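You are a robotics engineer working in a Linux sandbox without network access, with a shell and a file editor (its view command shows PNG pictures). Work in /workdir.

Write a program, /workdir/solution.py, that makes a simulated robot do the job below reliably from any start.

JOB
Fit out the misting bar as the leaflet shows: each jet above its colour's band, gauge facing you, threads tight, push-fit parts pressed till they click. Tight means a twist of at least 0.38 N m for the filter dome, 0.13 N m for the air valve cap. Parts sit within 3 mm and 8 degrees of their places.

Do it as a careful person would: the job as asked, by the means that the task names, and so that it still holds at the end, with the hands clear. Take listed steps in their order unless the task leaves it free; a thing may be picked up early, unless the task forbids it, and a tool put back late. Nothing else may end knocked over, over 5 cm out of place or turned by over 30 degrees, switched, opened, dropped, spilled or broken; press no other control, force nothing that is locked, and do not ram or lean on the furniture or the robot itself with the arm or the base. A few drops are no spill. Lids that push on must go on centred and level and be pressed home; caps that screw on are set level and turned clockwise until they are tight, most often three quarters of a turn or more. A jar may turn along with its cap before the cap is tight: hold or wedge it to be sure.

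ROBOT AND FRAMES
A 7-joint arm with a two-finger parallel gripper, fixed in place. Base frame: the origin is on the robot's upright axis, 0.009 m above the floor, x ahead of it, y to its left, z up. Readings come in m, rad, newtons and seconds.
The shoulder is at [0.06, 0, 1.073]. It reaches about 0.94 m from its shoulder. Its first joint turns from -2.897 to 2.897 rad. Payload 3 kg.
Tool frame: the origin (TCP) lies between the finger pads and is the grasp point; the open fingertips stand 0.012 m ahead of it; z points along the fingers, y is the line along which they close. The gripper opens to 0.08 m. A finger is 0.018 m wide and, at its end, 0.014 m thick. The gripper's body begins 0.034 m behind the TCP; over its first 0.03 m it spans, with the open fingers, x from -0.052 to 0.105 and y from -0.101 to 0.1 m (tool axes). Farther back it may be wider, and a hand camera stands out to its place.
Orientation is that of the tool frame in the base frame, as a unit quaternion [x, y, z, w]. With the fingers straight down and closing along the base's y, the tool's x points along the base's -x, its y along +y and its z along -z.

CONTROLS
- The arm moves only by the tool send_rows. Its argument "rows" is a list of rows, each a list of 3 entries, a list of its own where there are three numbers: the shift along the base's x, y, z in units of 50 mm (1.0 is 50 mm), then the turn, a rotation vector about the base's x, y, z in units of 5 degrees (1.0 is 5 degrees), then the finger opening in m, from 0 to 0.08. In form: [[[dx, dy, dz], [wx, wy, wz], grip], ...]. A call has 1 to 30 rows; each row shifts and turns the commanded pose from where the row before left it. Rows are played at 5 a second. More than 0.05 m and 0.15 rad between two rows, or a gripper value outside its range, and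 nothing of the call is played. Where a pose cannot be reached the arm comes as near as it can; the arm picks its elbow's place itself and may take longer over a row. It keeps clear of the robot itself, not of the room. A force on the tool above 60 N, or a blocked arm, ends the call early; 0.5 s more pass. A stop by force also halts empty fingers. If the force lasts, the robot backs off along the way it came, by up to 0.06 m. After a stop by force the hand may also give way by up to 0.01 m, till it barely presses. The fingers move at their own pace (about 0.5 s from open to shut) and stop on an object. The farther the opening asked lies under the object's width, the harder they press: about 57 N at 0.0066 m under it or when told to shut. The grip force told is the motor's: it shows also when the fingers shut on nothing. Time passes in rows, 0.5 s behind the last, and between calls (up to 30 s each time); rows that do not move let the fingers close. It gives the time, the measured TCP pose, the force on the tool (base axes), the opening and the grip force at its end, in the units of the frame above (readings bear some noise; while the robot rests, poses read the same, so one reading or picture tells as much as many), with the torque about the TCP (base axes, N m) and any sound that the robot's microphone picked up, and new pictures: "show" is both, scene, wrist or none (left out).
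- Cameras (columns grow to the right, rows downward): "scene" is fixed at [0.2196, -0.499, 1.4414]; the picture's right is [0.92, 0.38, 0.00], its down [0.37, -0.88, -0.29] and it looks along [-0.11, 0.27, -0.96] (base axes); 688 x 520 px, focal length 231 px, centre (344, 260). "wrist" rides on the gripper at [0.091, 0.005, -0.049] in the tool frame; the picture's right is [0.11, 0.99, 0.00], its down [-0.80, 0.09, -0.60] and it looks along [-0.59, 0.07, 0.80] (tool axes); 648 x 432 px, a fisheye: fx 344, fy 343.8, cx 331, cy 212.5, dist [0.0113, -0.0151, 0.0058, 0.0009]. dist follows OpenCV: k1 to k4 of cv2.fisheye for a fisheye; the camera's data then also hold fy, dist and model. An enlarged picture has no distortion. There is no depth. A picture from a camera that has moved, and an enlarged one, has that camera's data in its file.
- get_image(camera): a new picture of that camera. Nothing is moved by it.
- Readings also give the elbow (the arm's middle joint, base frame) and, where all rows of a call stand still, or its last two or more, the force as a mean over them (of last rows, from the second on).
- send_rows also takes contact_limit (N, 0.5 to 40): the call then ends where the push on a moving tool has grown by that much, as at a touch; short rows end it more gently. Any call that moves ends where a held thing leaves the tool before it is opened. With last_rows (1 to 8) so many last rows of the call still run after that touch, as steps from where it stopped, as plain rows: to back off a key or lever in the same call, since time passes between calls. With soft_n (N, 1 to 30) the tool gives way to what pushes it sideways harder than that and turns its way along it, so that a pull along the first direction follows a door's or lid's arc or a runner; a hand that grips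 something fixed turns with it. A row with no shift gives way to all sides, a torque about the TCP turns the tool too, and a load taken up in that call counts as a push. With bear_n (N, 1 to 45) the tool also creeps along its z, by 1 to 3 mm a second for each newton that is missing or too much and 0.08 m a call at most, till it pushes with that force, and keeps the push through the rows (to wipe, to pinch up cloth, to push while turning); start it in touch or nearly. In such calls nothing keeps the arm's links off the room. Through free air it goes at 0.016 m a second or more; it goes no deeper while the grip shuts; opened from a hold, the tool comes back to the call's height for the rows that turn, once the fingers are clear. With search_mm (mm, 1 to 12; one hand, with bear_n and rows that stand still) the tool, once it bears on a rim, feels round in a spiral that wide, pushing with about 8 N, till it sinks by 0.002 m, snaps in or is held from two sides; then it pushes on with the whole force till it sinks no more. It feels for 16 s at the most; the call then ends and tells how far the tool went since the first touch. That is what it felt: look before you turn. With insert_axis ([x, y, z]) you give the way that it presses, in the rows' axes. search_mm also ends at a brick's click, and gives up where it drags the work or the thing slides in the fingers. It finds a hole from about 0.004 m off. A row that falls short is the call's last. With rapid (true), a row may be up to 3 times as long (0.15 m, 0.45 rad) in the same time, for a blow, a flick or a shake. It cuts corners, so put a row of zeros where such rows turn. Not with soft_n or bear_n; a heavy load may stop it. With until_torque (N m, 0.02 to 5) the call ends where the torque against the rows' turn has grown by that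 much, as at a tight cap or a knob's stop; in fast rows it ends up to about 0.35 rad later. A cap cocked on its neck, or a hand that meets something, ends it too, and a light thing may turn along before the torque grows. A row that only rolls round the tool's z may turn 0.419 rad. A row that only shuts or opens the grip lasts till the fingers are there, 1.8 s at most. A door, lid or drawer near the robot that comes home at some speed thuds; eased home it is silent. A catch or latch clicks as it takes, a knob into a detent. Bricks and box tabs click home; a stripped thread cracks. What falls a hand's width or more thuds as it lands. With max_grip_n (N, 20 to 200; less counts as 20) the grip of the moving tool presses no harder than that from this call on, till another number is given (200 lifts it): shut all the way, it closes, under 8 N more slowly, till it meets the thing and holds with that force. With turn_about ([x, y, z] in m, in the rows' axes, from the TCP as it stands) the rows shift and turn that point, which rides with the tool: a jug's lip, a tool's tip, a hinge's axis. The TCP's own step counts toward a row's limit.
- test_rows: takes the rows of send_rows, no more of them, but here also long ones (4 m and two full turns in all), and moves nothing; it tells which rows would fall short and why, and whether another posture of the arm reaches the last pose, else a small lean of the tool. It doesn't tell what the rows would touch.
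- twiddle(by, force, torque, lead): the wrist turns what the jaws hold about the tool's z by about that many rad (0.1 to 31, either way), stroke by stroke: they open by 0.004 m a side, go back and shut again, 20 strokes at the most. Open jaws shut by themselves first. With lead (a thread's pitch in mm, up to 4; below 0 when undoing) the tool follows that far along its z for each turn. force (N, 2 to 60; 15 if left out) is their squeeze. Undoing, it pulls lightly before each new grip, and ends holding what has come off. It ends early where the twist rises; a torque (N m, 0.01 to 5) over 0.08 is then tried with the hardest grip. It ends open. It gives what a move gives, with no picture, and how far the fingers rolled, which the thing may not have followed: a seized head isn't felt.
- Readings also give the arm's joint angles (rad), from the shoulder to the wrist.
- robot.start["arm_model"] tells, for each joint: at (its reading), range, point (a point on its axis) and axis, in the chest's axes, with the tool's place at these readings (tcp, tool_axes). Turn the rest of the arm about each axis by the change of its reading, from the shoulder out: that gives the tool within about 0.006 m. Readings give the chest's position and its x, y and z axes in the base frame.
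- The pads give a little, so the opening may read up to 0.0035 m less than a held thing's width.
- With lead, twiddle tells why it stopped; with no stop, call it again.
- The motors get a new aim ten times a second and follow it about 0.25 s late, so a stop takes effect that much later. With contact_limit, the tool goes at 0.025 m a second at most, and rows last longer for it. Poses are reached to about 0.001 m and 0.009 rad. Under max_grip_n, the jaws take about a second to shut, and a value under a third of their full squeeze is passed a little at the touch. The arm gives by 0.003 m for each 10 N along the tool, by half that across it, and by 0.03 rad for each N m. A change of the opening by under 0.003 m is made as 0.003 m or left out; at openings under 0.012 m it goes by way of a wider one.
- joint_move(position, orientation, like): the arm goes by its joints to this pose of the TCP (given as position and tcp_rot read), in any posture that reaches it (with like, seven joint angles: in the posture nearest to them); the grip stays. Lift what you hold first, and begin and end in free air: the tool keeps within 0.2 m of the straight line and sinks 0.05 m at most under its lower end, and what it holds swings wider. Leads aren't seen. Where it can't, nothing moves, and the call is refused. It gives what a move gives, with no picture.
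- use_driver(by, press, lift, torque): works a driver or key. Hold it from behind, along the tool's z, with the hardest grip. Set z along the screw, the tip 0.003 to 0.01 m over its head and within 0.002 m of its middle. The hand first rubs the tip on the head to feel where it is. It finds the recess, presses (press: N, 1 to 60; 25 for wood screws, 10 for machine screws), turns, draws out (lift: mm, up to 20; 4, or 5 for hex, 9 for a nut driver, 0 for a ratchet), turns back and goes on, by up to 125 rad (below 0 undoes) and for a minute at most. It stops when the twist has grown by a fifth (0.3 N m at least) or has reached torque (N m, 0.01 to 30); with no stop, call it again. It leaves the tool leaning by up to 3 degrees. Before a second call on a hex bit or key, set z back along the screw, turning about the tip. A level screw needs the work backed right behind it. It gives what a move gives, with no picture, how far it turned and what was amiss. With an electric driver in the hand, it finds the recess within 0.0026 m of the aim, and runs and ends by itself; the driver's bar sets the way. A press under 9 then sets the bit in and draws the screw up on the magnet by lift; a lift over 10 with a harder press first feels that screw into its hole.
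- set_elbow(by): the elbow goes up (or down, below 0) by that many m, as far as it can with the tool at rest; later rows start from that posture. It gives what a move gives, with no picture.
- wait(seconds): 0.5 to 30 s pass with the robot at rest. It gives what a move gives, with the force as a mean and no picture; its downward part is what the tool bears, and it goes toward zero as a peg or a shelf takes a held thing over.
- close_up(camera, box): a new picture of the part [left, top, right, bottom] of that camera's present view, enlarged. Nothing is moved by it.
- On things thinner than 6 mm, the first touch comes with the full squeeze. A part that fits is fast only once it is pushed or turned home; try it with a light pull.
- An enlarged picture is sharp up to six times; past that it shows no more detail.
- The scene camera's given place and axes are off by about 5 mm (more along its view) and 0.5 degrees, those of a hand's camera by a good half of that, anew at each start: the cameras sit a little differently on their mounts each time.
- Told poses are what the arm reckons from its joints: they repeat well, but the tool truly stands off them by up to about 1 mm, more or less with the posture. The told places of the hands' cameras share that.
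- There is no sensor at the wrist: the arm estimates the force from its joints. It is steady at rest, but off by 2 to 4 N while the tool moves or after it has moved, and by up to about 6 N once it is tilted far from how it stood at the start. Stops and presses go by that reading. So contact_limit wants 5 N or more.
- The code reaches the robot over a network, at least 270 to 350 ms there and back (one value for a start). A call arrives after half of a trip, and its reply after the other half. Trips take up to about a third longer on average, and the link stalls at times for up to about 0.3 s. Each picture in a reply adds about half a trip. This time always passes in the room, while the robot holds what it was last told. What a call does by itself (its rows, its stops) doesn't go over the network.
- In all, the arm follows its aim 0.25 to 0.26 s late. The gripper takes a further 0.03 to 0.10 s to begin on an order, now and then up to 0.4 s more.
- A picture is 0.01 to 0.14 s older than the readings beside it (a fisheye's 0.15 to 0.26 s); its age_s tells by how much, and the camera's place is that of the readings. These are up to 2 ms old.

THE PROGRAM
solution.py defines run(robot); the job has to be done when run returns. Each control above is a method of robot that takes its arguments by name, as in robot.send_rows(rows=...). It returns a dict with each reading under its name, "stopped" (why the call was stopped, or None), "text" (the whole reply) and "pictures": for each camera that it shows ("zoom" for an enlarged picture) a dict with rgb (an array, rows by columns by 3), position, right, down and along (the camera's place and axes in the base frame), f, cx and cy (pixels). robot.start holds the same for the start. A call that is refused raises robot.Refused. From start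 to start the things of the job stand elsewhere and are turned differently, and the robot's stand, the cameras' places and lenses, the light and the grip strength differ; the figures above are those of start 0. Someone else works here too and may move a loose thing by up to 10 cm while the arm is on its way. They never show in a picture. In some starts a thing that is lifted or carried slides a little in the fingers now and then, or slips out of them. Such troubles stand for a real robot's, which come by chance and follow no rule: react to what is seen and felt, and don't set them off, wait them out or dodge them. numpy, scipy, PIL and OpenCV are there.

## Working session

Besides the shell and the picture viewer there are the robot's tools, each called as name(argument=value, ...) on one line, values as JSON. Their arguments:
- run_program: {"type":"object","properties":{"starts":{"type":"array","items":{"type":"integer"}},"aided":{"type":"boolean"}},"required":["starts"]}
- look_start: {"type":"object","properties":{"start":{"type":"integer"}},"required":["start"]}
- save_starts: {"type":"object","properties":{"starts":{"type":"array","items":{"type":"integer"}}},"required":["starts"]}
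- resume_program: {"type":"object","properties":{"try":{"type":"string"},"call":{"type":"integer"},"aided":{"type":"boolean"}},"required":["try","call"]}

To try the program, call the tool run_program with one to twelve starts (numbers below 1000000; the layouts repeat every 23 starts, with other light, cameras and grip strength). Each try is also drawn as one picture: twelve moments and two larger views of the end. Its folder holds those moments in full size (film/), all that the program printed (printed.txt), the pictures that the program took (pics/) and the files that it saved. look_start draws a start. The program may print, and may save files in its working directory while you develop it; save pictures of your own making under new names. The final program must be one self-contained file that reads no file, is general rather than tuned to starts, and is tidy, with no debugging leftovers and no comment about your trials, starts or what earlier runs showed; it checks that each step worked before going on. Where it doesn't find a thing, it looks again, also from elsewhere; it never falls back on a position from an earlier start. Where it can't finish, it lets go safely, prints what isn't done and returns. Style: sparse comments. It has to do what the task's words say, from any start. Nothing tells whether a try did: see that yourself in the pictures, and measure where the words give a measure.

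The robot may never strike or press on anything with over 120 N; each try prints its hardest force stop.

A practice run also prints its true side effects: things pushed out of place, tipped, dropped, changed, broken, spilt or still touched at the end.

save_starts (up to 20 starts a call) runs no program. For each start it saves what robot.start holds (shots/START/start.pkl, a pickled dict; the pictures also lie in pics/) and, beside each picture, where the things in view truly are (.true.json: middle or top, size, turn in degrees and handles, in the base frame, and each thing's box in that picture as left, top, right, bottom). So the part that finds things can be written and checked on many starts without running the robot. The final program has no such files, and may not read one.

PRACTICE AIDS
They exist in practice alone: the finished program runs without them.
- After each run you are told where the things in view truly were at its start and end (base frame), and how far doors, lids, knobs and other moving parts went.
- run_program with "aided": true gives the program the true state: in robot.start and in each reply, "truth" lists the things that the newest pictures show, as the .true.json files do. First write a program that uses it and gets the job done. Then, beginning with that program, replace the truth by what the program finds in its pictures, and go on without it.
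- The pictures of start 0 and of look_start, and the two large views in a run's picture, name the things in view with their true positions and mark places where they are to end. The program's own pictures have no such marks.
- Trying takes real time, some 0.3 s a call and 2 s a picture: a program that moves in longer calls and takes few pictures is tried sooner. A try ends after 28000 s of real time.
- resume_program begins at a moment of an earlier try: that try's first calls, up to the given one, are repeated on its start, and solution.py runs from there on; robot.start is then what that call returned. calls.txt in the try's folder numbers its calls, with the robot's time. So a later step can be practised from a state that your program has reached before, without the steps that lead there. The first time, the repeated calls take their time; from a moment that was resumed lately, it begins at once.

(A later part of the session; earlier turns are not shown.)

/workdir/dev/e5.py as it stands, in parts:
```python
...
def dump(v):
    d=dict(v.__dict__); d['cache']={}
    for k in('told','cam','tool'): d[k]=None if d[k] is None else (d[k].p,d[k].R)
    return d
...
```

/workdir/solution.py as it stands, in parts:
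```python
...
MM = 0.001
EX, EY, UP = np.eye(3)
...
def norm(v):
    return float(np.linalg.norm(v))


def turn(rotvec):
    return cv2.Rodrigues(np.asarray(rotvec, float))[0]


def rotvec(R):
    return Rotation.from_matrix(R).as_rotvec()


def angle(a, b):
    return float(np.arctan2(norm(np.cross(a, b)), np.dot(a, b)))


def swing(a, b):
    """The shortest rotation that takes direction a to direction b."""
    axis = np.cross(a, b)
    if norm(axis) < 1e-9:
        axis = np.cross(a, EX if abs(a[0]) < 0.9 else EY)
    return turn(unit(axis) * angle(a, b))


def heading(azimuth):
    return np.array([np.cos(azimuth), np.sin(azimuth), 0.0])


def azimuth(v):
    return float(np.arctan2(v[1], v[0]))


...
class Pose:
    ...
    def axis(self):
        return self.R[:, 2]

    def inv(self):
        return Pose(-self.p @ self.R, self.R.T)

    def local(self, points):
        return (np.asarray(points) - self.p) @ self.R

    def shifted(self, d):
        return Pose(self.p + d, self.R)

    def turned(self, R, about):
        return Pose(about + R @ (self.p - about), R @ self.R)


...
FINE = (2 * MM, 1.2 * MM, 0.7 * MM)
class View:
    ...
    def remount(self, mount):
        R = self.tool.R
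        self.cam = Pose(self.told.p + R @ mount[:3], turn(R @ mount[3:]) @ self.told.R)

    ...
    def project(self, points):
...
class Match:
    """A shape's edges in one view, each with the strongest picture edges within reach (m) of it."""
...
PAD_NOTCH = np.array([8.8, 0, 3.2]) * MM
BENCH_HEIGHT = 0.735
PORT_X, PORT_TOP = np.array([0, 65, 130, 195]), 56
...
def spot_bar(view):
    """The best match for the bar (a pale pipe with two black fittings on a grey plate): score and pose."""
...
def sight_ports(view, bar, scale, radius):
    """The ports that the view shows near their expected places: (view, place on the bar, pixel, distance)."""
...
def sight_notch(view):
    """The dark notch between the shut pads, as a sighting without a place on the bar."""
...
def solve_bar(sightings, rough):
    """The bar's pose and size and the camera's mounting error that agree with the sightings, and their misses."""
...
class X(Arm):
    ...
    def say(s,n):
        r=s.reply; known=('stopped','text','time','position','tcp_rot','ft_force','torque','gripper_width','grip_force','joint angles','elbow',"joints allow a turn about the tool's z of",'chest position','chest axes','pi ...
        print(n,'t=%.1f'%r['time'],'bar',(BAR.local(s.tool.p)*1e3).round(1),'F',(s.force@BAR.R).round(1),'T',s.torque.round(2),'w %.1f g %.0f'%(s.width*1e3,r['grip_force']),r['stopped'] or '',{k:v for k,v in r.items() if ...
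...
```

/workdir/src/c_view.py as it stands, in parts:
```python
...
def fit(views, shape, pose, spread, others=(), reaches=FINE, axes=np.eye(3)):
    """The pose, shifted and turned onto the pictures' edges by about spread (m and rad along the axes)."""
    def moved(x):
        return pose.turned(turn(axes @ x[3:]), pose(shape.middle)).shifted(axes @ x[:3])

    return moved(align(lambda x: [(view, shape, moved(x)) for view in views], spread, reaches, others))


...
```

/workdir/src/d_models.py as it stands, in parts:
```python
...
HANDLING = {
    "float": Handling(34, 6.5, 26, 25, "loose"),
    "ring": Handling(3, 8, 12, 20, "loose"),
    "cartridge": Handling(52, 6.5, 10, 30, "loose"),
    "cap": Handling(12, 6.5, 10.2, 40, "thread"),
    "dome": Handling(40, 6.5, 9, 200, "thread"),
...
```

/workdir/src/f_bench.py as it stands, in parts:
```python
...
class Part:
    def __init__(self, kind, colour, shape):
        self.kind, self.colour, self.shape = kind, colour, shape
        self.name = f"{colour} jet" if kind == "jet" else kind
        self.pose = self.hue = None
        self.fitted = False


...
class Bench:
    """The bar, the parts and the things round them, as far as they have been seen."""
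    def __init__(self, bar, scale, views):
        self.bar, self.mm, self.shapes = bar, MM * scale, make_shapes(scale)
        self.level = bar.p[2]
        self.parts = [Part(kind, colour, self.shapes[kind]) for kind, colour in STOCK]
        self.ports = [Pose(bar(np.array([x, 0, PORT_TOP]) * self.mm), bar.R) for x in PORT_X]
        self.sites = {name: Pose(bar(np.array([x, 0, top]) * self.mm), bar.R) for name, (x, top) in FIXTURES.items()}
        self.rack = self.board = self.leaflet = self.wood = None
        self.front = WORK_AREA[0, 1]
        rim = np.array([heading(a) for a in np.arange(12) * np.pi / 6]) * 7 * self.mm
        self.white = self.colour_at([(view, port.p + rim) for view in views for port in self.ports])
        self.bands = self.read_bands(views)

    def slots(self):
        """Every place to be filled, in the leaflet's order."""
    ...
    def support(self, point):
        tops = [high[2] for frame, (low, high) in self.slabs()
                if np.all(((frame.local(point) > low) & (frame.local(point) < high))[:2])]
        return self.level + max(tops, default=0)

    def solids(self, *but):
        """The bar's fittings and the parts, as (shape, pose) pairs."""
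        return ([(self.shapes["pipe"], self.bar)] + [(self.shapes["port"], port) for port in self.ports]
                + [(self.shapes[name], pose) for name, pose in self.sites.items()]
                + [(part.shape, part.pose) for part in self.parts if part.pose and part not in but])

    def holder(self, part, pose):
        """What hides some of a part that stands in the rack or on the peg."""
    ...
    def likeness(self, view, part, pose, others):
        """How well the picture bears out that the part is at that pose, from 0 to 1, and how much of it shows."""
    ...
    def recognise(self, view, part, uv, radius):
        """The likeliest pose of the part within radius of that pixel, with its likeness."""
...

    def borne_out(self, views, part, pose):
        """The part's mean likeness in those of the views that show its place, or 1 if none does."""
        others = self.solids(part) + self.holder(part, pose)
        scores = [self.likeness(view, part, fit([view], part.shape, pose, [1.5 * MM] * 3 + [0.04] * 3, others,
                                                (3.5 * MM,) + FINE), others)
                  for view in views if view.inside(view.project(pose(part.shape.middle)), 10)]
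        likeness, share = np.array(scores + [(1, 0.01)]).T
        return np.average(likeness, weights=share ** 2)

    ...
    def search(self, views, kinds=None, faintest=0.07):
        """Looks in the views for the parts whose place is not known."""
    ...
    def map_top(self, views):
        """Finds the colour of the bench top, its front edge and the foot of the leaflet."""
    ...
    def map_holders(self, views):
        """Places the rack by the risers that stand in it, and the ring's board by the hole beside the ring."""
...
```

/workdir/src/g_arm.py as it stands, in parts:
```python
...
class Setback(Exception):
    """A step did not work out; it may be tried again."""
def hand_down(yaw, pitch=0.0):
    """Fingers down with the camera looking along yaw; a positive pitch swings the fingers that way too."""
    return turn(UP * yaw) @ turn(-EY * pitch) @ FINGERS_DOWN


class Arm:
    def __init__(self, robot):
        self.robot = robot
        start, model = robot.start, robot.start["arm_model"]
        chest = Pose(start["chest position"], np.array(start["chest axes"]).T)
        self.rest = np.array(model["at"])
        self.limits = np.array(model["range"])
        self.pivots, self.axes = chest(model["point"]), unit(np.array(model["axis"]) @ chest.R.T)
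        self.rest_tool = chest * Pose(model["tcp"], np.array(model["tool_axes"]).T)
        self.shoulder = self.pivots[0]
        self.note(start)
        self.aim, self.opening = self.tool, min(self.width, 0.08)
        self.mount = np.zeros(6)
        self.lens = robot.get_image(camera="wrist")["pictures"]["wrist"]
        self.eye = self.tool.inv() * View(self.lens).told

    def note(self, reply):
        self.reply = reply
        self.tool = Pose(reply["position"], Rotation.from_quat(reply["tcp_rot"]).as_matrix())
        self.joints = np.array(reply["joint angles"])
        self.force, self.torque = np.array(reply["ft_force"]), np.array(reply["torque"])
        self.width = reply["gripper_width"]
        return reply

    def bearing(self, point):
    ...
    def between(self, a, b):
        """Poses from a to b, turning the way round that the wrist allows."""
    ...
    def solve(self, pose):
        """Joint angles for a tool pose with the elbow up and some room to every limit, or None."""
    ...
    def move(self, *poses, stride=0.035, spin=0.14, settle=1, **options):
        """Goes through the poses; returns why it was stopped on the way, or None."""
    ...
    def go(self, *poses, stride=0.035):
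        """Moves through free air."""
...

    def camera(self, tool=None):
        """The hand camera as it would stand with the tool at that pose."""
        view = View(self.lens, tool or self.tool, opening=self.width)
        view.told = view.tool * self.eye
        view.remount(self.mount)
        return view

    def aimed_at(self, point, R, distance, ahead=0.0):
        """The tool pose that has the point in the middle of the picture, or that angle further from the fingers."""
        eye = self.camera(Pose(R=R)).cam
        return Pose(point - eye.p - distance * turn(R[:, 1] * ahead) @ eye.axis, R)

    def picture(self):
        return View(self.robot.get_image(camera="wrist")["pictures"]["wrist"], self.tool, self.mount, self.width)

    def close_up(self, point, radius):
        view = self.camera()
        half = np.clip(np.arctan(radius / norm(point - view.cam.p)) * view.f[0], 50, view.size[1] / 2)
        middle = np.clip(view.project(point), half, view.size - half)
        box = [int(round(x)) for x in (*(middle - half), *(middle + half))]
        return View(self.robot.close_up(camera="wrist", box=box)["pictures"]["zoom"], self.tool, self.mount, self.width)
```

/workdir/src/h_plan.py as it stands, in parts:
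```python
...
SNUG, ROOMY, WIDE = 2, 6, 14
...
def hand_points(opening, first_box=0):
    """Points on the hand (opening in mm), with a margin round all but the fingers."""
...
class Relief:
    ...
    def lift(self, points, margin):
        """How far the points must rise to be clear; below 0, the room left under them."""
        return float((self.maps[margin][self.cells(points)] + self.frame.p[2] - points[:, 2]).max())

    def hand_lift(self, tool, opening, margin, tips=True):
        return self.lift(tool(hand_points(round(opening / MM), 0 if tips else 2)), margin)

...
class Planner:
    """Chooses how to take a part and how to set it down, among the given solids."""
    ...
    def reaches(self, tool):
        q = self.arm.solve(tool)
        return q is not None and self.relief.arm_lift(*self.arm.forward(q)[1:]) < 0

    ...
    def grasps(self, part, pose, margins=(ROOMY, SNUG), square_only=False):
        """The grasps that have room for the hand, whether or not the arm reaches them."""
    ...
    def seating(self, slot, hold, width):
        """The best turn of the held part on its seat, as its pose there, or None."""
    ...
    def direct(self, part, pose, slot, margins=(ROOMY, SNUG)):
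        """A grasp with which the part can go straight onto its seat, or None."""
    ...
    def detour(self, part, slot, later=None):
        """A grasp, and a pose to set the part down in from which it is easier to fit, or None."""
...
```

```bash
cd /workdir && cat > src/i_job.py <<'E'
# ---------------------------------------------------------------- the job

TILES = [(x, -0.17) for x in (0.42, 0.18, -0.06, -0.3)] + [(x, 0.03) for x in (-0.3, -0.06, 0.18, 0.42)]
TIGHT = {"cap": 0.35, "dome": 0.8}


class Job:
    def __init__(self, robot):
        self.arm = Arm(robot)
        self.bench = self.held = self.hold = None
        self.slots = []

    # ---- getting about

    def planner(self, *but):
        return Planner(self.arm, self.bench, self.bench.solids(*but))

    def travel(self, goal, opening=None):
        """Goes up, across and down, just high enough to pass over everything."""
        arm, relief = self.arm, self.planner().relief
        path = [arm.aim] + arm.between(arm.aim, goal)
        points = hand_points(round(max(arm.width, 0) / MM))
        if self.held:
            points = np.concatenate([points, self.hold(self.held.shape.points)])
        elif opening is not None:
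            points = np.concatenate([points, hand_points(round(opening / MM))])
        level = max(pose.p[2] + relief.lift(pose(points), WIDE) for pose in path) + 0.018
        path = [pose.shifted(UP * max(level - pose.p[2], 0)) for pose in path]
        if opening is not None:
            if level > arm.aim.p[2] + 0.012:
                arm.go(path[0])
            arm.opening = opening
        arm.go(path[0], *path, path[-1], goal, stride=0.018 if self.held else 0.035)

    def look_at(self, point, distance, radius, roll=0.0):
        arm, planner = self.arm, self.planner()
        for pitch in np.arange(-0.5, 0.8, 0.1):
            tool = arm.aimed_at(point, hand_down(arm.bearing(point) + roll, pitch), distance, 0.1)
            if planner.relief.hand_lift(tool, 0.08, WIDE) < -0.02 and planner.reaches(tool):
                self.travel(tool, 0.08)
                return [arm.close_up(point, radius)]
        return []

    # ---- finding things

    def spot(self):
        """Swings round until the bar is in sight, and returns roughly where it is."""
        arm, best = self.arm, (0.0, None)
        first = arm.bearing(arm.tool.p)
        for bearing in first + np.array([0, -0.7, 0.7, 1.4, -1.4]):
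            goal = Pose(arm.shoulder * [1, 1, 0] + heading(bearing) * 0.55 + UP * (BENCH_HEIGHT + 0.38), hand_down(bearing, -0.15))
            arm.go(*arm.between(arm.aim, goal))
            best = max(best, spot_bar(arm.picture()), key=lambda b: b[0])
            if best[0] > 0.3:
                break
        if best[1] is None:
            raise Setback("the misting bar is not in sight")
        goal = arm.aimed_at(best[1]([0.06, 0, 0.03]), hand_down(azimuth(best[1].R[:, 1]), -0.1), 0.36, 0.15)
        arm.go(*arm.between(arm.aim, goal))
        return spot_bar(arm.picture())[1] or best[1]

    def find_bar(self):
        """Measures the bar from several sides, which also tells how the camera sits on the hand."""
        arm = self.arm
        arm.grip(0)
        notch = arm.close_up(arm.tool(UP * 3 * MM), 0.018)
        arm.opening = 0.08
        rough = self.spot()
        sightings = [s for x in (-0.03, 0.16) for s in sight_ports(arm.close_up(rough([x, 0, 0.05]), 0.14), rough, 1.0, 0.026)]
        if len(sightings) < 4:
            raise Setback("the ports of the misting bar are not in sight")
        bar, scale, arm.mount, _ = solve_bar(sightings, rough)
        views = []
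        for x, yaw, pitch, ahead in ((0.03, 0, -0.15, 0), (0.1, 1.3, 0, 0), (0.1, -1.3, 0, 0), (0.16, 0, 0.5, 0.35)):
            point = bar([x, 0, PORT_TOP * MM])
            tool = arm.aimed_at(point, hand_down(azimuth(bar.R[:, 1]) + yaw, pitch), 0.195, ahead)
            tool.p[2] = max(tool.p[2], bar.p[2] + 0.15)
            if arm.solve(tool) is not None:
                arm.go(*arm.between(arm.aim, tool))
                views.append(arm.close_up(point, 0.06))
                sightings += sight_ports(views[-1], bar, scale, 0.02)
                bar, scale, arm.mount, _ = solve_bar(sightings, rough)
        notch.remount(arm.mount)
        bar, scale, arm.mount, misses = solve_bar(sightings + sight_notch(notch), rough)
        if (misses < MM).sum() < 8 or not views:
            raise Setback("the misting bar could not be measured")
        self.bench = Bench(bar, scale, views)
        self.slots = self.bench.slots()

    def tour(self, roll=0.0):
        return [view for x, y in TILES for view in self.look_at(self.bench.bar([x, y, 0]), 0.42, 0.2, roll)]

    def survey(self):
        bench, views = self.bench, self.tour()
        bench.map_top(views)
        bench.search(views)
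        if not all(part.pose for part in bench.parts):
            bench.search(self.tour(0.8))
        bench.map_holders(views)

    def seek(self, part):
        """Looks for a part that is not where it was: there first, then all over the bench."""
        bench = self.bench
        for roll in (0.0, -0.9, 0.9):
            if part.last is not None and not part.pose:
                bench.search(self.look_at(np.array([*part.last[:2], bench.level]), 0.33, 0.15, roll))
            if not part.pose:
                bench.search(self.tour(roll))
        if not part.pose:
            raise Setback(f"the {part.name} is not to be found")

    def sight(self, part, pose):
        """A close look at a part that should be about at that pose; returns the picture."""
        middle = pose(part.shape.middle)
        view = self.arm.close_up(middle, part.shape.reach + 0.016)
        part.pose, part.last = self.bench.confirm(view, part, pose), middle
        if not part.pose:
            raise Setback(f"the {part.name} is not where it was expected")
        return view

    # ---- handling

    def take(self, part, choose):
        """Grips the part as choose(planner) says, and returns the rest of what that says."""
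        arm, looked = self.arm, False
        for _ in range(4):
            plan = choose(self.planner(part))
            if not plan:
                raise Setback(f"there is no room to grip the {part.name}")
            grasp, rest = plan
            if looked and norm(rotvec(grasp.tool.R @ arm.tool.R.T)) < 0.35:
                break
            self.travel(grasp.tool.shifted(UP * (0.03 + 0.6 * part.shape.reach)), max(grasp.opening, 0.045))
            self.sight(part, part.pose)
            looked = True
        self.close_on(grasp.tool, grasp.opening, grasp.width, part)
        hold = arm.tool.inv() * part.pose
        grip = hold(UP * HANDLING[part.kind].grip * self.bench.mm)
        if grasp.square:
            hold = hold.turned(swing(hold.axis, hold.axis * [1, 0, 1]), grip)
        self.held, self.hold, part.pose = part, hold.shifted(-EY * grip[1]), None
        if part.kind == "ring":  # it springs out of the fingers if it comes off its peg fast
            top = arm.aim.shifted(UP * 0.013)
            for _ in range(3):
                if not arm.move(top, stride=MM):
                    break
        arm.go(arm.aim.shifted(UP * 0.02), stride=0.006)
        return rest

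    def close_on(self, tool, opening, width, part):
        arm = self.arm
        arm.opening = opening
        arm.go(tool.shifted(UP * max(arm.aim.p[2] - tool.p[2] - 0.012, 0.01)))
        if arm.move(tool, stride=0.005, contact_limit=9) and arm.tool.p[2] > tool.p[2] + 2 * MM:
            raise Setback(f"the fingers met something on the way to the {part.name}")
        arm.grip(0, HANDLING[part.kind].force)
        if not 0.5 * width < arm.width < width + 0.008:
            raise Setback(f"the fingers did not get the {part.name}")
        if part.kind == "ring":  # off its peg it takes only a light grip, so the peg serves as a gauge for that
            width = arm.width
            arm.grip(width + 0.012)
            arm.grip(width + 0.55 * MM)

    def check_hold(self):
        """Looks how the part sits in the fingers."""
        arm, part = self.arm, self.held
        pose = arm.tool * self.hold
        view = arm.close_up(pose(part.shape.middle), part.shape.reach + 0.01)
        best = (0.0, None)
        for drop, tip in ((0, 0), (5 * MM, 0), (0, 0.25), (0, -0.25), (5 * MM, 0.25), (5 * MM, -0.25), (0, 0.6), (0, -0.6)):
            start = pose.turned(turn(arm.tool.R[:, 1] * tip), arm.tool(UP * PAD_NOTCH[2])).shifted(-UP * drop)
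            loose = 0.08 if part.kind in ("gauge", "spreader", "ring") else 0.02
            found = fit([view], part.shape, start, [2 * MM, 0.5 * MM, 2 * MM, loose, 0.1, loose], (), (4 * MM,) + FINE, arm.tool.R)
            best = max(best, (self.bench.likeness(view, part, found, ())[0], found), key=lambda b: b[0])
            if best[0] > 0.7:
                break
        if best[0] < 0.4:
            raise Setback(f"the {part.name} is not seen in the fingers")
        self.hold = arm.tool.inv() * best[1]

    def let_go(self):
        arm = self.arm
        arm.grip(arm.width + 0.01)
        if self.held:
            self.held.pose, self.held = arm.tool * self.hold, None
        arm.go(arm.aim.shifted(UP * 0.045), stride=0.012)

    def set_down(self, rest):
        arm, part = self.arm, self.held
        self.travel((rest * self.hold.inv()).shifted(UP * 0.015))
        arm.move(rest * self.hold.inv(), stride=0.003, contact_limit=7)
        self.let_go()
        part.pose = rest

    def sight_mouth(self, slot):
        """How far the mouth lies off its expected place, as the hand's camera has it now."""
        arm, (shape, pose) = self.arm, slot.host
        view = arm.close_up(slot.mouth - UP * 5 * MM, shape.radius + 0.012)
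        others = [(s, p) for s, p in self.bench.solids() if norm(p.p - slot.mouth) < 0.1 and s is not shape]
        others.append((self.held.shape, arm.tool * self.hold))
        found = fit([view], shape, pose, [1.2 * MM, 1.2 * MM, 0.5 * MM, 1e-4, 1e-4, 1e-4], others, (3 * MM,) + FINE)
        return found.p - pose.p

    def insert(self, slot):
        """Carries the held part to its place and lowers it in; returns the tool's pose with the part home."""
        arm, part, planner = self.arm, self.held, self.planner()
        above = UP * (slot.depth + 0.007 + (50 * self.bench.mm if part.kind == "dome" else 0))
        nudges = [(0, 0), (0, 0), (1.5, 0), (-1.5, 0), (0, 1.5), (0, -1.5)]
        for _ in range(12):
            seat = planner.seating(slot, self.hold, arm.width)
            if not seat or not nudges:
                break
            hover = seat.shifted(above) * self.hold.inv()
            if norm(rotvec(hover.R @ arm.tool.R.T)) < 0.4 and norm((hover.p - arm.tool.p)[:2]) < 0.02:
                arm.go(arm.aim.shifted(UP * max(hover.p[2] - arm.aim.p[2], 0)), hover, stride=0.01)
            else:
                self.travel(hover)
            self.check_hold()
            if angle((arm.tool * self.hold).axis, UP) > 0.12:
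                continue
            along, across = nudges.pop(0)
            side = arm.tool.R[:, 1]
            seat = seat.shifted(self.sight_mouth(slot) + (along * np.cross(side, UP) + across * side) * MM)
            home = seat * self.hold.inv()
            short = self.stop_short(slot, home, planner)
            arm.go(home.shifted(above - UP * 3 * MM))
            arm.move(home.shifted(UP * short), stride=0.003, contact_limit=8)
            if arm.tool.p[2] < home.p[2] + max(slot.depth - 3 * MM, short + MM):
                return home
        raise Setback(f"the {part.name} does not go into its place")

    def stop_short(self, slot, home, planner):
        if HANDLING[slot.kind].fixing == "loose":
            return max(planner.relief.hand_lift(home, self.arm.width + 2 * MM, SNUG) + MM, 0)
        return 3 * MM if slot.kind == "gauge" else 0

    def press(self, home):
        """Presses the held part down, harder each time, and tells whether it clicked."""
        arm = self.arm
        for force in (16, 28, 40):
            if not arm.clicked:
                arm.move(home.shifted(-UP * force * 0.8 * MM), stride=0.003, contact_limit=force)
        return arm.clicked

    def screw(self, part, slot):
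        arm, planner = self.arm, self.planner(part)
        grasp = next((g for g in planner.grasps(part, Pose(part.pose.p)) if g.tool.axis[2] < -0.999 and planner.reaches(g.tool)), None)
        if not grasp:
            raise Setback(f"there is no room to turn the {part.name}")
        self.travel(grasp.tool.shifted(UP * 0.05), grasp.opening)
        self.close_on(grasp.tool, grasp.opening, grasp.width, part)
        tight = False
        for _ in range(2):
            tight = tight or "torque" in (arm.twiddle(by=20, force=35, lead=2.5, torque=TIGHT[part.kind]) or "")
        self.let_go()
        return tight

    def on_seat(self, part, slot):
        """How far the part stands above its seat, or None if it is not in the mouth."""
        off = part.pose.p - slot.seat.p
        if norm(off[:2]) < 4 * MM and off[2] < slot.depth and part.pose.axis[2] > 0.98:
            return off[2]
        return None

    def advance(self, part, slot):
        """Takes the part one step toward its place."""
        arm, fixing = self.arm, HANDLING[part.kind].fixing
        if not part.pose:
            self.seek(part)
        if fixing == "thread" and self.on_seat(part, slot) is not None:
            fast = self.screw(part, slot)
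        else:
            rest = self.take(part, lambda planner: planner.next_move(part, slot))
            if rest:
                return self.set_down(rest)
            arm.clicked = False
            home = self.insert(slot)
            facing = part.kind != "gauge" or angle((home * self.hold).R[:, 1], slot.seat.R[:, 1]) < 0.06
            fast = fixing == "loose" or (fixing == "click" and facing and self.press(home))
            self.let_go()
        self.sight(part, Pose(slot.seat.p, part.pose.R) if fast else part.pose)
        height = self.on_seat(part, slot)
        part.fitted = fast and height is not None and height < 2.5 * MM

    def recover(self):
        arm, part = self.arm, self.held
        if part and arm.reply["grip_force"] > 1 and arm.width > 0.004:
            planner = self.planner()
            rests = planner.rests(part, arm.tool * self.hold, arm.tool, arm.width)
            self.set_down(next(rest for rest in rests if planner.reaches(rest * self.hold.inv())))
        else:
            if part:
                part.last, self.held = arm.tool.p, None
            self.let_go()

    def fill(self, slot):
        for _ in range(10):
            spare = [part for part in self.bench.parts if part.name == slot.name and not part.fitted]
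            part = min(spare, key=lambda p: norm(p.pose.p - slot.seat.p) if p.pose else 0)
            try:
                self.advance(part, slot)
            except Setback as setback:
                print(setback)
                self.recover()
            if part.fitted:
                return True
        return False


def run(robot):
    job = Job(robot)
    job.find_bar()
    job.survey()
    for slot in job.slots:
        job.fill(slot)
E
python - <<'E'
f='/workdir/src/h_plan.py'; s=open(f).read()
s=s.rstrip('\n')+'''

    def next_move(self, part, slot):
        grasp = self.direct(part, part.pose, slot)
        return (grasp, None) if grasp else self.detour(part, slot)


'''
open(f,'w').write(s)
f='/workdir/src/g_arm.py'; s=open(f).read()
s=s.replace('''        self.note(start)
''','''        self.clicked = False
        self.note(start)
''').replace('''        self.width = reply["gripper_width"]
''','''        self.width = reply["gripper_width"]
        self.clicked |= any(sound in str(reply.get("heard")) for sound in ("snap", "click"))
''').replace('''    def camera(self''','''    def twiddle(self, **how):
        stopped = self.note(self.robot.twiddle(**how))["stopped"]
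        self.aim, self.opening = self.tool, min(self.width, 0.08)
        return stopped

    def camera(self''')
open(f,'w').write(s)
f='/workdir/src/f_bench.py'; s=open(f).read()
s=s.replace("self.pose = self.hue = None","self.pose = self.hue = self.last = None")
s=s.replace('''    def borne_out(''','''    def confirm(self, view, part, pose):
        """The part's pose in a close view, given where it should be, or None."""
        middle = pose(part.shape.middle)
        others = [(s, p) for s, p in self.solids(part) if norm(p(s.middle) - middle) < s.reach + 0.1] + self.holder(part, pose)
        starts = [pose]
        if part.kind == "jet" and pose.axis[2] < 0.7:
            starts.append(pose.turned(turn(UP * np.pi), pose(UP * 16 * self.mm)))
        fits = [fit([view], part.shape, start, [3 * MM, 3 * MM, MM, 0.05, 0.05, 0.15], others, (4 * MM,) + FINE) for start in starts]
        best = max([(self.likeness(view, part, found, others)[0], found) for found in fits], key=lambda b: b[0])
        if best[0] < 0.65:
            best = max(best, self.recognise(view, part, view.project(middle), 0.016), key=lambda b: b[0])
        self.score = best
        return best[1] if best[0] > 0.45 else None

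    def borne_out(''')
open(f,'w').write(s)
E
cat > dev/dbg.py <<'E'


# ---- dev layer
import pickle, time, traceback
np.set_printoptions(precision=2,suppress=True,linewidth=200)
LOG=open('log.txt','w'); NP=[0]; J=[None]; VIEW=[None]
def L(*a): print(*a,file=LOG,flush=True)
def dumpv(v):
    d=dict(v.__dict__); d['cache']={}
    for k in('told','cam','tool'): d[k]=None if d[k] is None else (d[k].p,d[k].R)
    d['rgb']=None
    return d
def loc(p): return (J[0].bench.bar.local(p)*1e3).round(1) if J[0] and J[0].bench else p
def pos(po): return None if po is None else '%s tilt %.1f az %.0f'%(loc(po.p),np.degrees(angle(po.axis,UP)),np.degrees(azimuth(po.axis@J[0].bench.bar.R)))
def draw(view,items,name):
    im=np.clip(255*(view.rgb/255.)**0.7,0,255).astype(np.uint8).copy()
    for sh,po in items:
        if po is None: continue
        m=Match(view,sh,po,0.001)
        if m.count:
            for (u,v),s in zip(m.uv,m.support()): cv2.circle(im,(int(u*16),int(v*16)),24,(0,255,0) if s>.5 else (255,0,255),-1,cv2.LINE_AA,4)
    cv2.imwrite('d%03d_%s.jpg'%(NP[0],name.replace(' ','_')),im[...,::-1])
class Spy:
    def __init__(s,r): s.r=r; s.start=r.start; s.Refused=r.Refused
    def __getattr__(s,n):
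        def f(**k):
            r=getattr(s.r,n)(**k); NP[0]+=1
            if 'position' in r and n not in('close_up','get_image'):
                R=J[0].bench.bar.R if J[0] and J[0].bench else np.eye(3)
                L('  #%d'%NP[0],n[:4],len(k.get('rows',())),{a:b for a,b in k.items() if a!='rows'} or '','t%.0f'%r['time'],loc(r['position']),'F',(np.array(r['ft_force'])@R).round(0),'w%.1f g%.0f'%(r['gripper_width']*1e3,r['grip_force']),(r['stopped'] or '')[-110:].replace('the commanded pose is now the measured one',''),r.get('heard',''),r.get('fingers rolled',''))
            return r
        return f
def wrapm(cls,name,post=None,pre=None):
    old=getattr(cls,name)
    def new(s,*a,**k):
        c=pre(s,*a,**k) if pre else None
        try: r=old(s,*a,**k)
        except Setback as e:
            if not getattr(e,'told',0): L('SETBACK',name,e); e.told=1
            if post and name in('sight','check_hold'): post(s,c,None,*a,**k)
            raise
        if post: post(s,c,r,*a,**k)
        return r
    setattr(cls,name,new)
def keepview(s,c,r,*a): VIEW[0]=r; pickle.dump(dumpv(r),open('v%03d.pkl'%NP[0],'wb'))
wrapm(Arm,'close_up',keepview)
def p_sight(s,c,r,part,pose,*a,**k):
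    sc,po=s.bench.score; L(' sight#%d'%NP[0],part.name,'%.2f'%sc,pos(po),'moved',None if po is None else loc(po.p)-loc(pose.p)); draw(VIEW[0],[(part.shape,po)],'see_'+part.name)
wrapm(Job,'sight',p_sight)
def p_hold(s,c,r):
    g=UP*HANDLING[s.held.kind].grip*MM; po=s.arm.tool*s.hold
    L(' hold#%d'%NP[0],s.held.name,'%.2f'%s.bench.likeness(VIEW[0],s.held,po,())[0],'d',(s.hold(g)-c(g))*1e3,'rot',np.degrees(rotvec(s.hold.R@c.R.T)),'grip',s.hold(g)*1e3); draw(VIEW[0],[(s.held.shape,po)],'hold_'+s.held.name)
wrapm(Job,'check_hold',p_hold,lambda s:s.hold)
def p_mouth(s,c,r,slot):
    L(' mouth#%d'%NP[0],r@s.bench.bar.R*1e3,'q',s.arm.joints); draw(VIEW[0],[(slot.host[0],slot.host[1].shifted(r))],'mouth_'+slot.name)
wrapm(Job,'sight_mouth',p_mouth)
wrapm(Job,'insert',lambda s,c,r,slot:L(' inserted: tool-home',loc(s.arm.tool.p)-loc(r.p),'lean %.0f'%np.degrees(angle(r.axis,-UP))))
P2=lambda p:p and (p.p,p.R)
def save(s,part,slot):
    B=s.bench; Lf=B.leaflet
    L('== #%d'%NP[0],'slot',s.slots.index(slot),part.name,pos(part.pose))
    pickle.dump(dict(bar=P2(B.bar),sc=B.mm/MM,mount=s.arm.mount,white=B.white,bands=B.bands,parts=[(P2(p.pose),p.fitted,p.hue) for p in B.parts],rack=P2(B.rack),board=P2(B.board),peg=P2(B.sites.get('peg')),leaf=Lf and (P2(Lf[0]),Lf[1]),wood=B.wood,front=B.front,slot=s.slots.index(slot)),open('s%03d.pkl'%NP[0],'wb'))
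wrapm(Job,'advance',None,save)
def p_fill(s,c,r,slot):
    L('FILLED' if r else 'FAILED',slot.name)
    if not r: print('FAILED',slot.name)
wrapm(Job,'fill',p_fill)
wrapm(Job,'__init__',None,lambda s,r:J.__setitem__(0,s))
def restore(d):
    P=lambda p:p and Pose(*p)
    ca,rb=Bench.__dict__['colour_at'],Bench.read_bands; Bench.colour_at=staticmethod(lambda s:d['white']); Bench.read_bands=lambda s,v:d['bands']
    B=Bench(P(d['bar']),d['sc'],[]); Bench.colour_at,Bench.read_bands=ca,rb
    for p,(q,f,h) in zip(B.parts,d['parts']): p.pose,p.fitted,p.hue=P(q),f,h
    B.rack,B.board,B.wood,B.front=P(d['rack']),P(d['board']),d['wood'],d['front']; B.leaflet=d['leaf'] and (P(d['leaf'][0]),d['leaf'][1])
    if d['peg']: B.sites['peg']=P(d['peg'])
    return B
_run=run; STATE=None; ONLY=None
def run(robot):
    robot=Spy(robot)
    try:
        if STATE is None and ONLY is None: return _run(robot)
        job=Job(robot)
        if STATE is None: job.find_bar(); job.survey(); first=0
        else:
            d=pickle.loads(STATE); job.bench=restore(d); job.arm.mount=d['mount']; job.slots=job.bench.slots(); first=d['slot']
        for i in ONLY or range(first,18): job.fill(job.slots[i])
    except Exception: traceback.print_exc(file=LOG); LOG.flush(); print(traceback.format_exc()[-600:])
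E
cat > dev/build.py <<'E'
import sys,glob
# build.py [state.pkl|-] [slots...]
s=''.join(open(f).read() for f in sorted(glob.glob('/workdir/src/*.py')))+open('/workdir/dev/dbg.py').read()
a=sys.argv[1:]
if a and a[0]!='-': s+='STATE=%r\n'%open(a[0],'rb').read()
if a[1:]: s+='ONLY=%r\n'%[int(x) for x in a[1:]]
open('/workdir/solution.py','w').write(s); compile(s,'s','exec')
E
sed -i 's/        for _ in range(10):\n            spare/XX/' src/i_job.py; python - <<'E'
f='/workdir/src/i_job.py'; s=open(f).read()
s=s.replace("for _ in range(10):\n            spare","for _ in range(ATTEMPTS):\n            spare").replace('TIGHT =','ATTEMPTS = 4\nTIGHT =',1); open(f,'w').write(s)
E
python dev/build.py
```

```text
(no output)
```

run_program(starts=[18,12])

```text
start 18: the program ran to its end; ended at 1203 s after 541 calls; force stops 0; side effects: none; picture: runs/021_start18/film.png
truly, at the start (base frame, m): seal ring middle [0.163, 0.592, 0.765], turned -41.0 degrees; valve float middle [0.4, 0.44, 0.757], turned -34.0 degrees; mesh cartridge middle [0.364, 0.522, 0.768], turned 170.0 degrees; filter dome middle [0.23, 0.712, 0.763], turned 5.0 degrees; air valve cap middle [0.811, 0.373, 0.751], turned 27.0 degrees; small pressure gauge middle [0.309, 0.778, 0.75], turned -127.0 degrees; mist riser middle [0.432, 0.38, 0.781], turned -102.0 degrees; mist riser middle [0.48, 0.35, 0.781], turned -164.0 degrees; mist riser middle [0.528, 0.321, 0.781], turned 131.0 degrees; mist riser middle [0.576, 0.292, 0.781], turned -86.0 degrees; blue jet middle [0.528, 0.147, 0.748], turned -97.0 degrees; orange jet middle [0.286, 0.409, 0.748], turned 74.0 degrees; green jet middle [0.686, 0.238, 0.748], turned 129.0 degrees; red jet middle [0.689, 0.317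, 0.748], turned -139.0 degrees; mist spreader middle [0.261, 0.461, 0.748], turned 165.0 degrees; mist spreader middle [0.445, 0.471, 0.748], turned -95.0 degrees
truly, at the end (base frame, m): seal ring middle [0.368, 0.653, 0.796], turned -55.0 degrees; mesh cartridge middle [0.368, 0.654, 0.824], turned 169.0 degrees; filter dome middle [0.319, 0.551, 0.77], turned 174.0 degrees; air valve cap middle [0.634, 0.396, 0.815], turned 15.0 degrees; small pressure gauge middle [0.415, 0.608, 0.814], turned -44.0 degrees; mist riser middle [0.459, 0.565, 0.819], turned -86.0 degrees; mist riser middle [0.503, 0.523, 0.819], turned -163.0 degrees; mist riser middle [0.546, 0.481, 0.819], turned 147.0 degrees; mist riser middle [0.59, 0.439, 0.819], turned -70.0 degrees; blue jet middle [0.459, 0.565, 0.862], turned -119.0 degrees; orange jet middle [0.503, 0.523, 0.862], turned -168.0 degrees; green jet middle [0.546, 0.481, 0.862], turned 177.0 degrees; red jet middle [0.59, 0.439, 0.862], turned -134.0 degrees; mist spreader middle [0.59, 0.439, 0.878], turned 151.0 degrees; mist spreader middle [0.459, 0.565, 0.878], turned -83.0 degrees; mist spreader middle [0.503, 0.523, 0.878], turned -7.0 degrees
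the dome does not go into its place
the dome does not go into its place
the dome does not go into its place
the dome does not go into its place
FAILED dome

start 12: the program ran to its end; ended at 403 s after 164 calls; force stops 0; side effects: mb bowl is still touched; picture: runs/021_start12/film.png
truly, at the start (base frame, m): seal ring middle [0.113, 0.577, 0.756], turned 153.0 degrees; valve float middle [0.476, 0.386, 0.747], turned -47.0 degrees; mesh cartridge middle [0.071, 0.741, 0.759], turned -75.0 degrees; filter dome middle [0.264, 0.571, 0.754], turned -12.0 degrees; air valve cap middle [0.644, 0.347, 0.742], turned 114.0 degrees; small pressure gauge middle [0.13, 0.668, 0.741], turned 110.0 degrees; mist riser middle [0.359, 0.373, 0.773], turned -136.0 degrees; mist riser middle [0.404, 0.337, 0.773], turned 62.0 degrees; mist riser middle [0.449, 0.301, 0.773], turned 130.0 degrees; mist riser middle [0.494, 0.265, 0.773], turned 150.0 degrees; blue jet middle [0.366, 0.289, 0.752], turned 132.0 degrees; orange jet middle [0.219, 0.463, 0.738], turned 66.0 degrees; green jet middle [0.333, 0.469, 0.738], turned -27.0 degrees; red jet middle [0.55, 0.174, 0.738], turned 137.0 degrees; mist spreader middle [0.186, 0.42, 0.739], turned -58.0 degrees; mist spreader middle [0.303, 0.396, 0.739], turned 95.0 degrees
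truly, at the end (base frame, m): seal ring middle [0.279, 0.683, 0.788], turned 136.0 degrees; mesh cartridge middle [0.279, 0.683, 0.823], turned -89.0 degrees; filter dome middle [0.279, 0.683, 0.826], turned 135.0 degrees; air valve cap middle [0.552, 0.42, 0.807], turned 15.0 degrees; small pressure gauge middle [0.13, 0.668, 0.741], turned 110.0 degrees; mist riser middle [0.404, 0.337, 0.773], turned 62.0 degrees; mist riser middle [0.449, 0.301, 0.773], turned 130.0 degrees; mist riser middle [0.494, 0.265, 0.773], turned 150.0 degrees; blue jet middle [0.366, 0.289, 0.752], turned 132.0 degrees; red jet middle [0.55, 0.174, 0.738], turned 137.0 degrees; mist spreader middle [0.019, 0.592, 0.739], turned -59.0 degrees; gauge block middle [0.138, 0.555, 0.746], turned -42.0 degrees; leaflet middle [0.676, 0.657, 0.861], turned -33.0 degrees; misting parts block middle [0.407, 0.295, 0.738], turned -39.0 degrees
the dome does not go into its place
  if STATE is None and ONLY is None: return _run(robot)
                                              ~~~~^^^^^^^
  File "solution.py", line 1567, in run
    job.fill(slot)
    ~~~~~~~~^^^^^^
  File "solution.py", line 1604, in new
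    try: r=old(s,*a,**k)
           ~~~^^^^^^^^^^
  File "solution.py", line 1556, in fill
    self.recover()
    ~~~~~~~~~~~~^^
  File "solution.py", line 1542, in recover
    self.set_down(next(rest for rest in rests if planner.reaches(rest * self.hold.inv())))
                  ~~~~^^^^^^^^^^^^^^^^^^^^^^^^^^^^^^^^^^^^^^^^^^^^^^^^^^^^^^^^^^^^^^^^^^^
StopIteration
```

```bash
cd /workdir/runs/021_start18 && awk '/== .*slot 0/{p=1} p' log.txt | cut -c1-170 | head -112
```

```text
== #33 slot 0 float [  45.1 -131.2   -0. ] tilt 0.6 az -160
  #34 send 21  t80 [  44.4 -131.4   76. ] F [0. 0. 0.] w45.1 g0   
 sight#35 float 1.00 [  45.4 -131.4    0.1] tilt 0.4 az -44 moved [ 0.3 -0.2  0.1]
  #36 send 3  t82 [  45.4 -131.2   64. ] F [-1.  1.  1.] w37.0 g0   
  #37 send 7 {'contact_limit': 9} t84 [  44.8 -131.4   34.9] F [-1.  0.  2.] w37.0 g0   
  #38 send 2 {'max_grip_n': 25} t86 [  45.2 -131.1   35. ] F [-1. -0.  2.] w17.6 g22   
  #39 send 6  t88 [  45.2 -131.5   54.9] F [-1.  0. -1.] w17.6 g22   
  #40 send 27  t95 [243.3   0.6 114.8] F [-0.  0.  0.] w17.6 g23   
 hold#41 float 1.00 d [ 0.32 -0.04 -0.03] rot [-0.1  -0.41 -0.  ] grip [ 0.88 -0.04  0.83]
 mouth#42 [ 0.59  0.64 -0.07] q [ 0.46  0.72  0.18  1.59 -0.16  0.84  0.14]
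  #43 send 3  t97 [243.8   1.6 112.1] F [0. 0. 0.] w17.6 g22   
  #44 send 10 {'contact_limit': 8} t100 [244.    1.6  86.6] F [1. 1. 2.] w17.6 g23   
 inserted: tool-home [0.3 0.1 3.3] lean 1
  #45 send 2 {'max_grip_n': 200} t101 [244.1   1.7  86.7] F [1. 1. 2.] w27.7 g0   
  #46 send 6  t104 [243.4   1.6 132.2] F [1. 0. 0.] w27.7 g0   
 sight#47 float 0.96 [243.4   0.8  48.7] tilt 0.2 az -15 moved [0.5 0.8 0.1]
FILLED float
== #47 slot 1 ring [-232.1 -187.7   24.1] tilt 0.5 az 52
  #48 send 25  t110 [-232.8 -187.2   74.3] F [0. 1. 1.] w56.6 g0   
 sight#49 ring 0.96 [-231.1 -187.5   23.4] tilt 0.4 az 38 moved [ 1.   0.2 -0.7]
  #50 send 16  t115 [-231.1 -187.    81.1] F [1. 1. 0.] w56.6 g0   
 sight#51 ring 0.98 [-231.1 -187.2   23.3] tilt 0.4 az 91 moved [ 0.   0.3 -0.1]
  #52 send 3  t117 [-230.9 -187.    68.9] F [-1.  1.  2.] w56.6 g0   
  #53 send 8 {'contact_limit': 9} t120 [-231.2 -186.8   36.4] F [-1. -0.  0.] w56.6 g0   
  #54 send 2 {'max_grip_n': 20} t121 [-231.1 -186.8   36.3] F [-1. -0.  1.] w48.4 g18   
  #55 send 2 {'max_grip_n': 200} t123 [-231.1 -186.8   36.3] F [-1. -0.  1.] w60.5 g0   
  #56 send 2 {'max_grip_n': 200} t129 [-231.1 -186.8   36.3] F [-1. -0.  1.] w49.6 g1   
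  #57 send 14  t133 [-230.8 -186.6   49.5] F [ 0. -0. -1.] w49.6 g0   
  #58 send 6  t135 [-231.3 -187.    69.4] F [-1.  1.  0.] w49.6 g0   
  #59 send 23  t140 [-125.5    0.1   85.5] F [-0.  0.  0.] w49.6 g0   
 hold#60 ring 0.96 d [-0.68 -0.2   0.22] rot [ 0.19 -0.32  0.  ] grip [-0.35 -0.2  10.2 ]
 mouth#61 [-0.41  0.01 -0.  ] q [ 0.86  0.87  0.35  1.44 -0.34  0.88  0.23]
  #62 send 3  t143 [-126.1   -0.3   82.6] F [0. 2. 1.] w49.6 g0   
  #63 send 7 {'contact_limit': 8} t145 [-126.3    0.3   68. ] F [-1.  2.  3.] w47.9 g45   
 inserted: tool-home [0.3 0.7 0.6] lean 0
  #64 send 2 {'max_grip_n': 200} t146 [-126.3    0.3   68. ] F [-1.  2.  2.] w58.0 g0   
  #65 send 6  t149 [-126.1   -0.3  112.9] F [-1. -0.  0.] w58.0 g0   
 sight#66 ring 0.99 [-126.1   -0.8   54.3] tilt 0.8 az 89 moved [ 0.  -0.8  0.1]
FILLED ring
== #66 slot 2 cartridge [-38.4 -97.1  -0.1] tilt 0.2 az 6
  #67 send 11  t153 [-37.6 -97.  100.3] F [ 0. -0.  0.] w45.9 g0   
 sight#68 cartridge 0.91 [-37.9 -98.    0.8] tilt 0.1 az -10 moved [ 0.5 -0.9  0.9]
  #69 send 3  t155 [-37.8 -98.5  88. ] F [-0.  1.  1.] w45.9 g0   
  #70 send 9 {'contact_limit': 9} t157 [-37.9 -98.7  52.2] F [-0.  2.  0.] w45.9 g0   
  #71 send 2 {'max_grip_n': 30} t159 [-37.8 -98.7  52.3] F [-0.  2.  0.] w26.3 g30   
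  #72 send 6  t162 [-38.  -98.5  72.3] F [ 1.  1. -1.] w26.3 g29   
  #73 send 19  t166 [-125.9   -0.6  123.7] F [-0.  1.  0.] w26.3 g30   
 hold#74 cartridge 0.89 d [ 0.32 -0.19  0.96] rot [-0.02 -0.42 -0.  ] grip [-0.28 -0.19  0.48]
 mouth#75 [-0.37 -0.48  0.08] q [ 0.85  0.81  0.36  1.45 -0.33  0.94  0.23]
  #76 send 3  t169 [-125.8   -1.1  121.7] F [-0.  0.  1.] w26.3 g29   
  #77 send 6 {'contact_limit': 8} t171 [-126.1   -0.6  108.6] F [1. 0. 3.] w26.3 g29   
 inserted: tool-home [0.5 0.2 0. ] lean 0
  #78 send 2 {'max_grip_n': 200} t172 [-126.    -0.7  108.4] F [0. 1. 1.] w36.4 g0   
  #79 send 6  t174 [-126.1   -1.1  153.9] F [ 0.  0. -0.] w36.4 g0   
 sight#80 cartridge 0.92 [-126.3   -0.1   57.3] tilt 1.3 az -73 moved [-0.2 -0.1  1.2]
FILLED cartridge
== #80 slot 3 cap [386.8 108.8  -2.5] tilt 2.2 az -101
  #81 send 26  t181 [386.3 107.6  58. ] F [1. 0. 2.] w53.5 g0   
 sight#82 cap 0.99 [386.7 107.5  -0.2] tilt 0.2 az -139 moved [-0.1 -1.3  2.3]
  #83 send 3  t184 [385.7 106.2  46. ] F [1. 1. 0.] w53.5 g0   
  #84 send 8 {'contact_limit': 9} t186 [386.3 106.7  15.2] F [-0.  1.  3.] w53.5 g0   
  #85 send 2 {'max_grip_n': 40} t188 [386.6 106.9  15.1] F [1. 0. 2.] w35.0 g40   
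  #86 send 6  t190 [386.8 107.4  34.8] F [-1. -1.  1.] w35.0 g40   
  #87 send 25  t196 [243.   -0.6  95. ] F [ 1. -1.  2.] w35.0 g40   
 hold#88 cap 0.99 d [ 0.74 -0.27 -0.22] rot [ 0.  -0.2 -0. ] grip [ 1.03 -0.27  3.16]
 mouth#89 [ 0.67  0.79 -0.37] q [ 0.44  0.68  0.16  1.82 -0.27  0.4   0.24]
  #90 send 3  t199 [244.    1.   91.6] F [-1. -0.  1.] w35.0 g40   
  #91 send 6 {'contact_limit': 8} t200 [243.4   1.   83.6] F [ 1. -0.  2.] w35.0 g40 l changed by as much as was asked; the commanded pose now lies on the row's line, as 
 inserted: tool-home [0.  0.  5.3] lean 15
  #92 send 2 {'max_grip_n': 200} t202 [243.6   1.1  83.6] F [ 0. -0.  0.] w44.8 g0   
  #93 send 6  t204 [244.2   1.3 128.8] F [-1. -1.  1.] w44.8 g0   
 sight#94 cap 0.99 [243.8   0.9  67.9] tilt 0.3 az -85 moved [ 0.   0.1 -0.4]
== #94 slot 3 cap [243.8   0.9  67.9] tilt 0.3 az -85
  #95 send 9  t207 [244.7   0.4 136. ] F [-1.  0. -1.] w53.8 g0   
  #96 send 3  t209 [244.7   0.5 124.7] F [-1.  0.  1.] w53.8 g0   
  #97 send 9 {'contact_limit': 9} t211 [244.    1.7  85.6] F [-0.  0.  1.] w53.8 g0   
  #98 send 2 {'max_grip_n': 40} t213 [243.7   1.1  86.4] F [-1.  0.  2.] w34.7 g38   
  #99 twid 0 {'by': 20, 'force': 35, 'lead': 2.5, 'torque': 0.35} t273 [243.3   1.1  82.2] F [ 0. -1.  0.] w53.5 g0 the twist at the wrist rose to the torque asked for  1
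  #100 send 2 {'max_grip_n': 200} t275 [243.3   1.1  82.2] F [ 0. -1.  0.] w63.6 g0   
  #101 send 6  t277 [243.7   0.8 127.4] F [-0.  0. -1.] w63.6 g0   
 sight#102 cap 0.99 [243.4   0.9  63.6] tilt 0.5 az -133 moved [0.5 0.9 0.2]
FILLED cap
== #102 slot 4 dome [-289.9  -34.6   22.6] tilt 91.1 az -42
  #103 send 3  t279 [243.7   0.8 146.9] F [-1. -1. -1.] w63.6 g0   
  #104 send 30  t286 [-161.6  -48.5  147. ] F [ 1. -1.  3.] w63.6 g0   
  #105 send 12  t289 [-262.6  -60.7   77.6] F [-0. -2.  3.] w63.6 g0   
 sight#106 dome 0.98 [-288.7  -35.2   22.4] tilt 89.9 az -42 moved [ 1.2 -0.6 -0.2]
  #107 send 3  t291 [-259.   -62.    65.8] F [-0. -2.  3.] w63.6 g0   
  #108 send 10 {'contact_limit': 9} t294 [-259.2  -61.9   24.4] F [ 1. -3.  3.] w63.6 g0   
  #109 send 2 {'max_grip_n': 200} t296 [-259.3  -62.    24.4] F [ 1. -3.  3.] w45.1 g50   
  #110 send 6  t298 [-259.4  -61.8   44.2] F [ 1. -2. -0.] w45.1 g50   
  #111 send 30  t304 [-165.1  -20.   176.6] F [-2. -2.  2.] w45.1 g50   
  #112 send 13  t308 [-124.7   -2.3  159.3] F [-1. -1.  4.] w45.1 g50   
 hold#113 dome 0.97 d [ 0.82  0.13 -0.7 ] rot [-0.19 -0.55  0.18] grip [-0.79  0.13  0.55]
 mouth#114 [-0.83 -0.15  0.32] q [ 0.29  0.87  0.89  1.81 -1.93  0.45  1.47]
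  #115 send 3  t310 [-126.6   -1.1  156.2] F [-1. -1.  4.] w45.1 g50   
  #116 send 21 {'contact_limit': 8} t315 [-126.1   -1.9  104.3] F [-0. -2.  4.] w44.8 g49 l changed by as much as was asked; the commanded pose now lies on the row's line
  #117 send 10  t318 [-125.6    0.   159.3] F [-1. -2.  2.] w44.8 g49   
 hold#118 dome 0.96 d [ 0.62 -0.31 -0.18] rot [-0.08 -0.4   0.08] grip [-0.17 -0.18  0.37]
 mouth#119 [-0.52 -0.38  0.67] q [ 0.27  0.92  0.87  1.77 -1.78  0.26  1.08]
  #120 send 3  t321 [-127.1   -0.8  156.5] F [-1. -2.  3.] w44.8 g49   
  #121 send 21 {'contact_limit': 8} t325 [-127.     0.1  105.4] F [-1. -2.  5.] w44.8 g49 l changed by as much as was asked; the commanded pose now lies on the row's line
  #122 send 9  t328 [-126.3   -0.9  158.9] F [-1. -1.  1.] w44.8 g49   
 hold#123 dome 0.96 d [-0.1   0.03  0.34] rot [ 0.14  2.97 -0.14] grip [-0.27 -0.15  0.72]
 mouth#124 [-0.57 -0.34  0.66] q [ 0.27  0.91  0.86  1.78 -1.75  0.25  1.05]
  #125 send 3  t331 [-127.2    0.5  157.2] F [-1. -2.  3.] w44.8 g49   
  #126 send 21 {'contact_limit': 8} t336 [-126.2   -0.2  104.3] F [ 2. -5.  2.] w44.8 g49 l changed by as much as was asked; the commanded pose now lies on the row's line
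  #127 send 10  t338 [-126.8    0.2  160.6] F [-1. -2.  2.] w44.8 g50   
 hold#128 dome 0.97 d [ 1.04  0.04 -1.23] rot [-0.19 -0.95  0.2 ] grip [ 0.77 -0.11 -0.52]
 mouth#129 [-0.85  0.39  0.2 ] q [ 0.29  0.88  0.9   1.8  -2.01  0.46  1.53]
  #130 send 3  t341 [-127.5   -0.9  156.3] F [-1. -2.  3.] w44.8 g49   
  #131 send 21 {'contact_limit': 8} t346 [-126.5    0.1  104.8] F [ 2. -0.  4.] w44.8 g48 l changed by as much as was asked; the commanded pose now lies on the row's line
```

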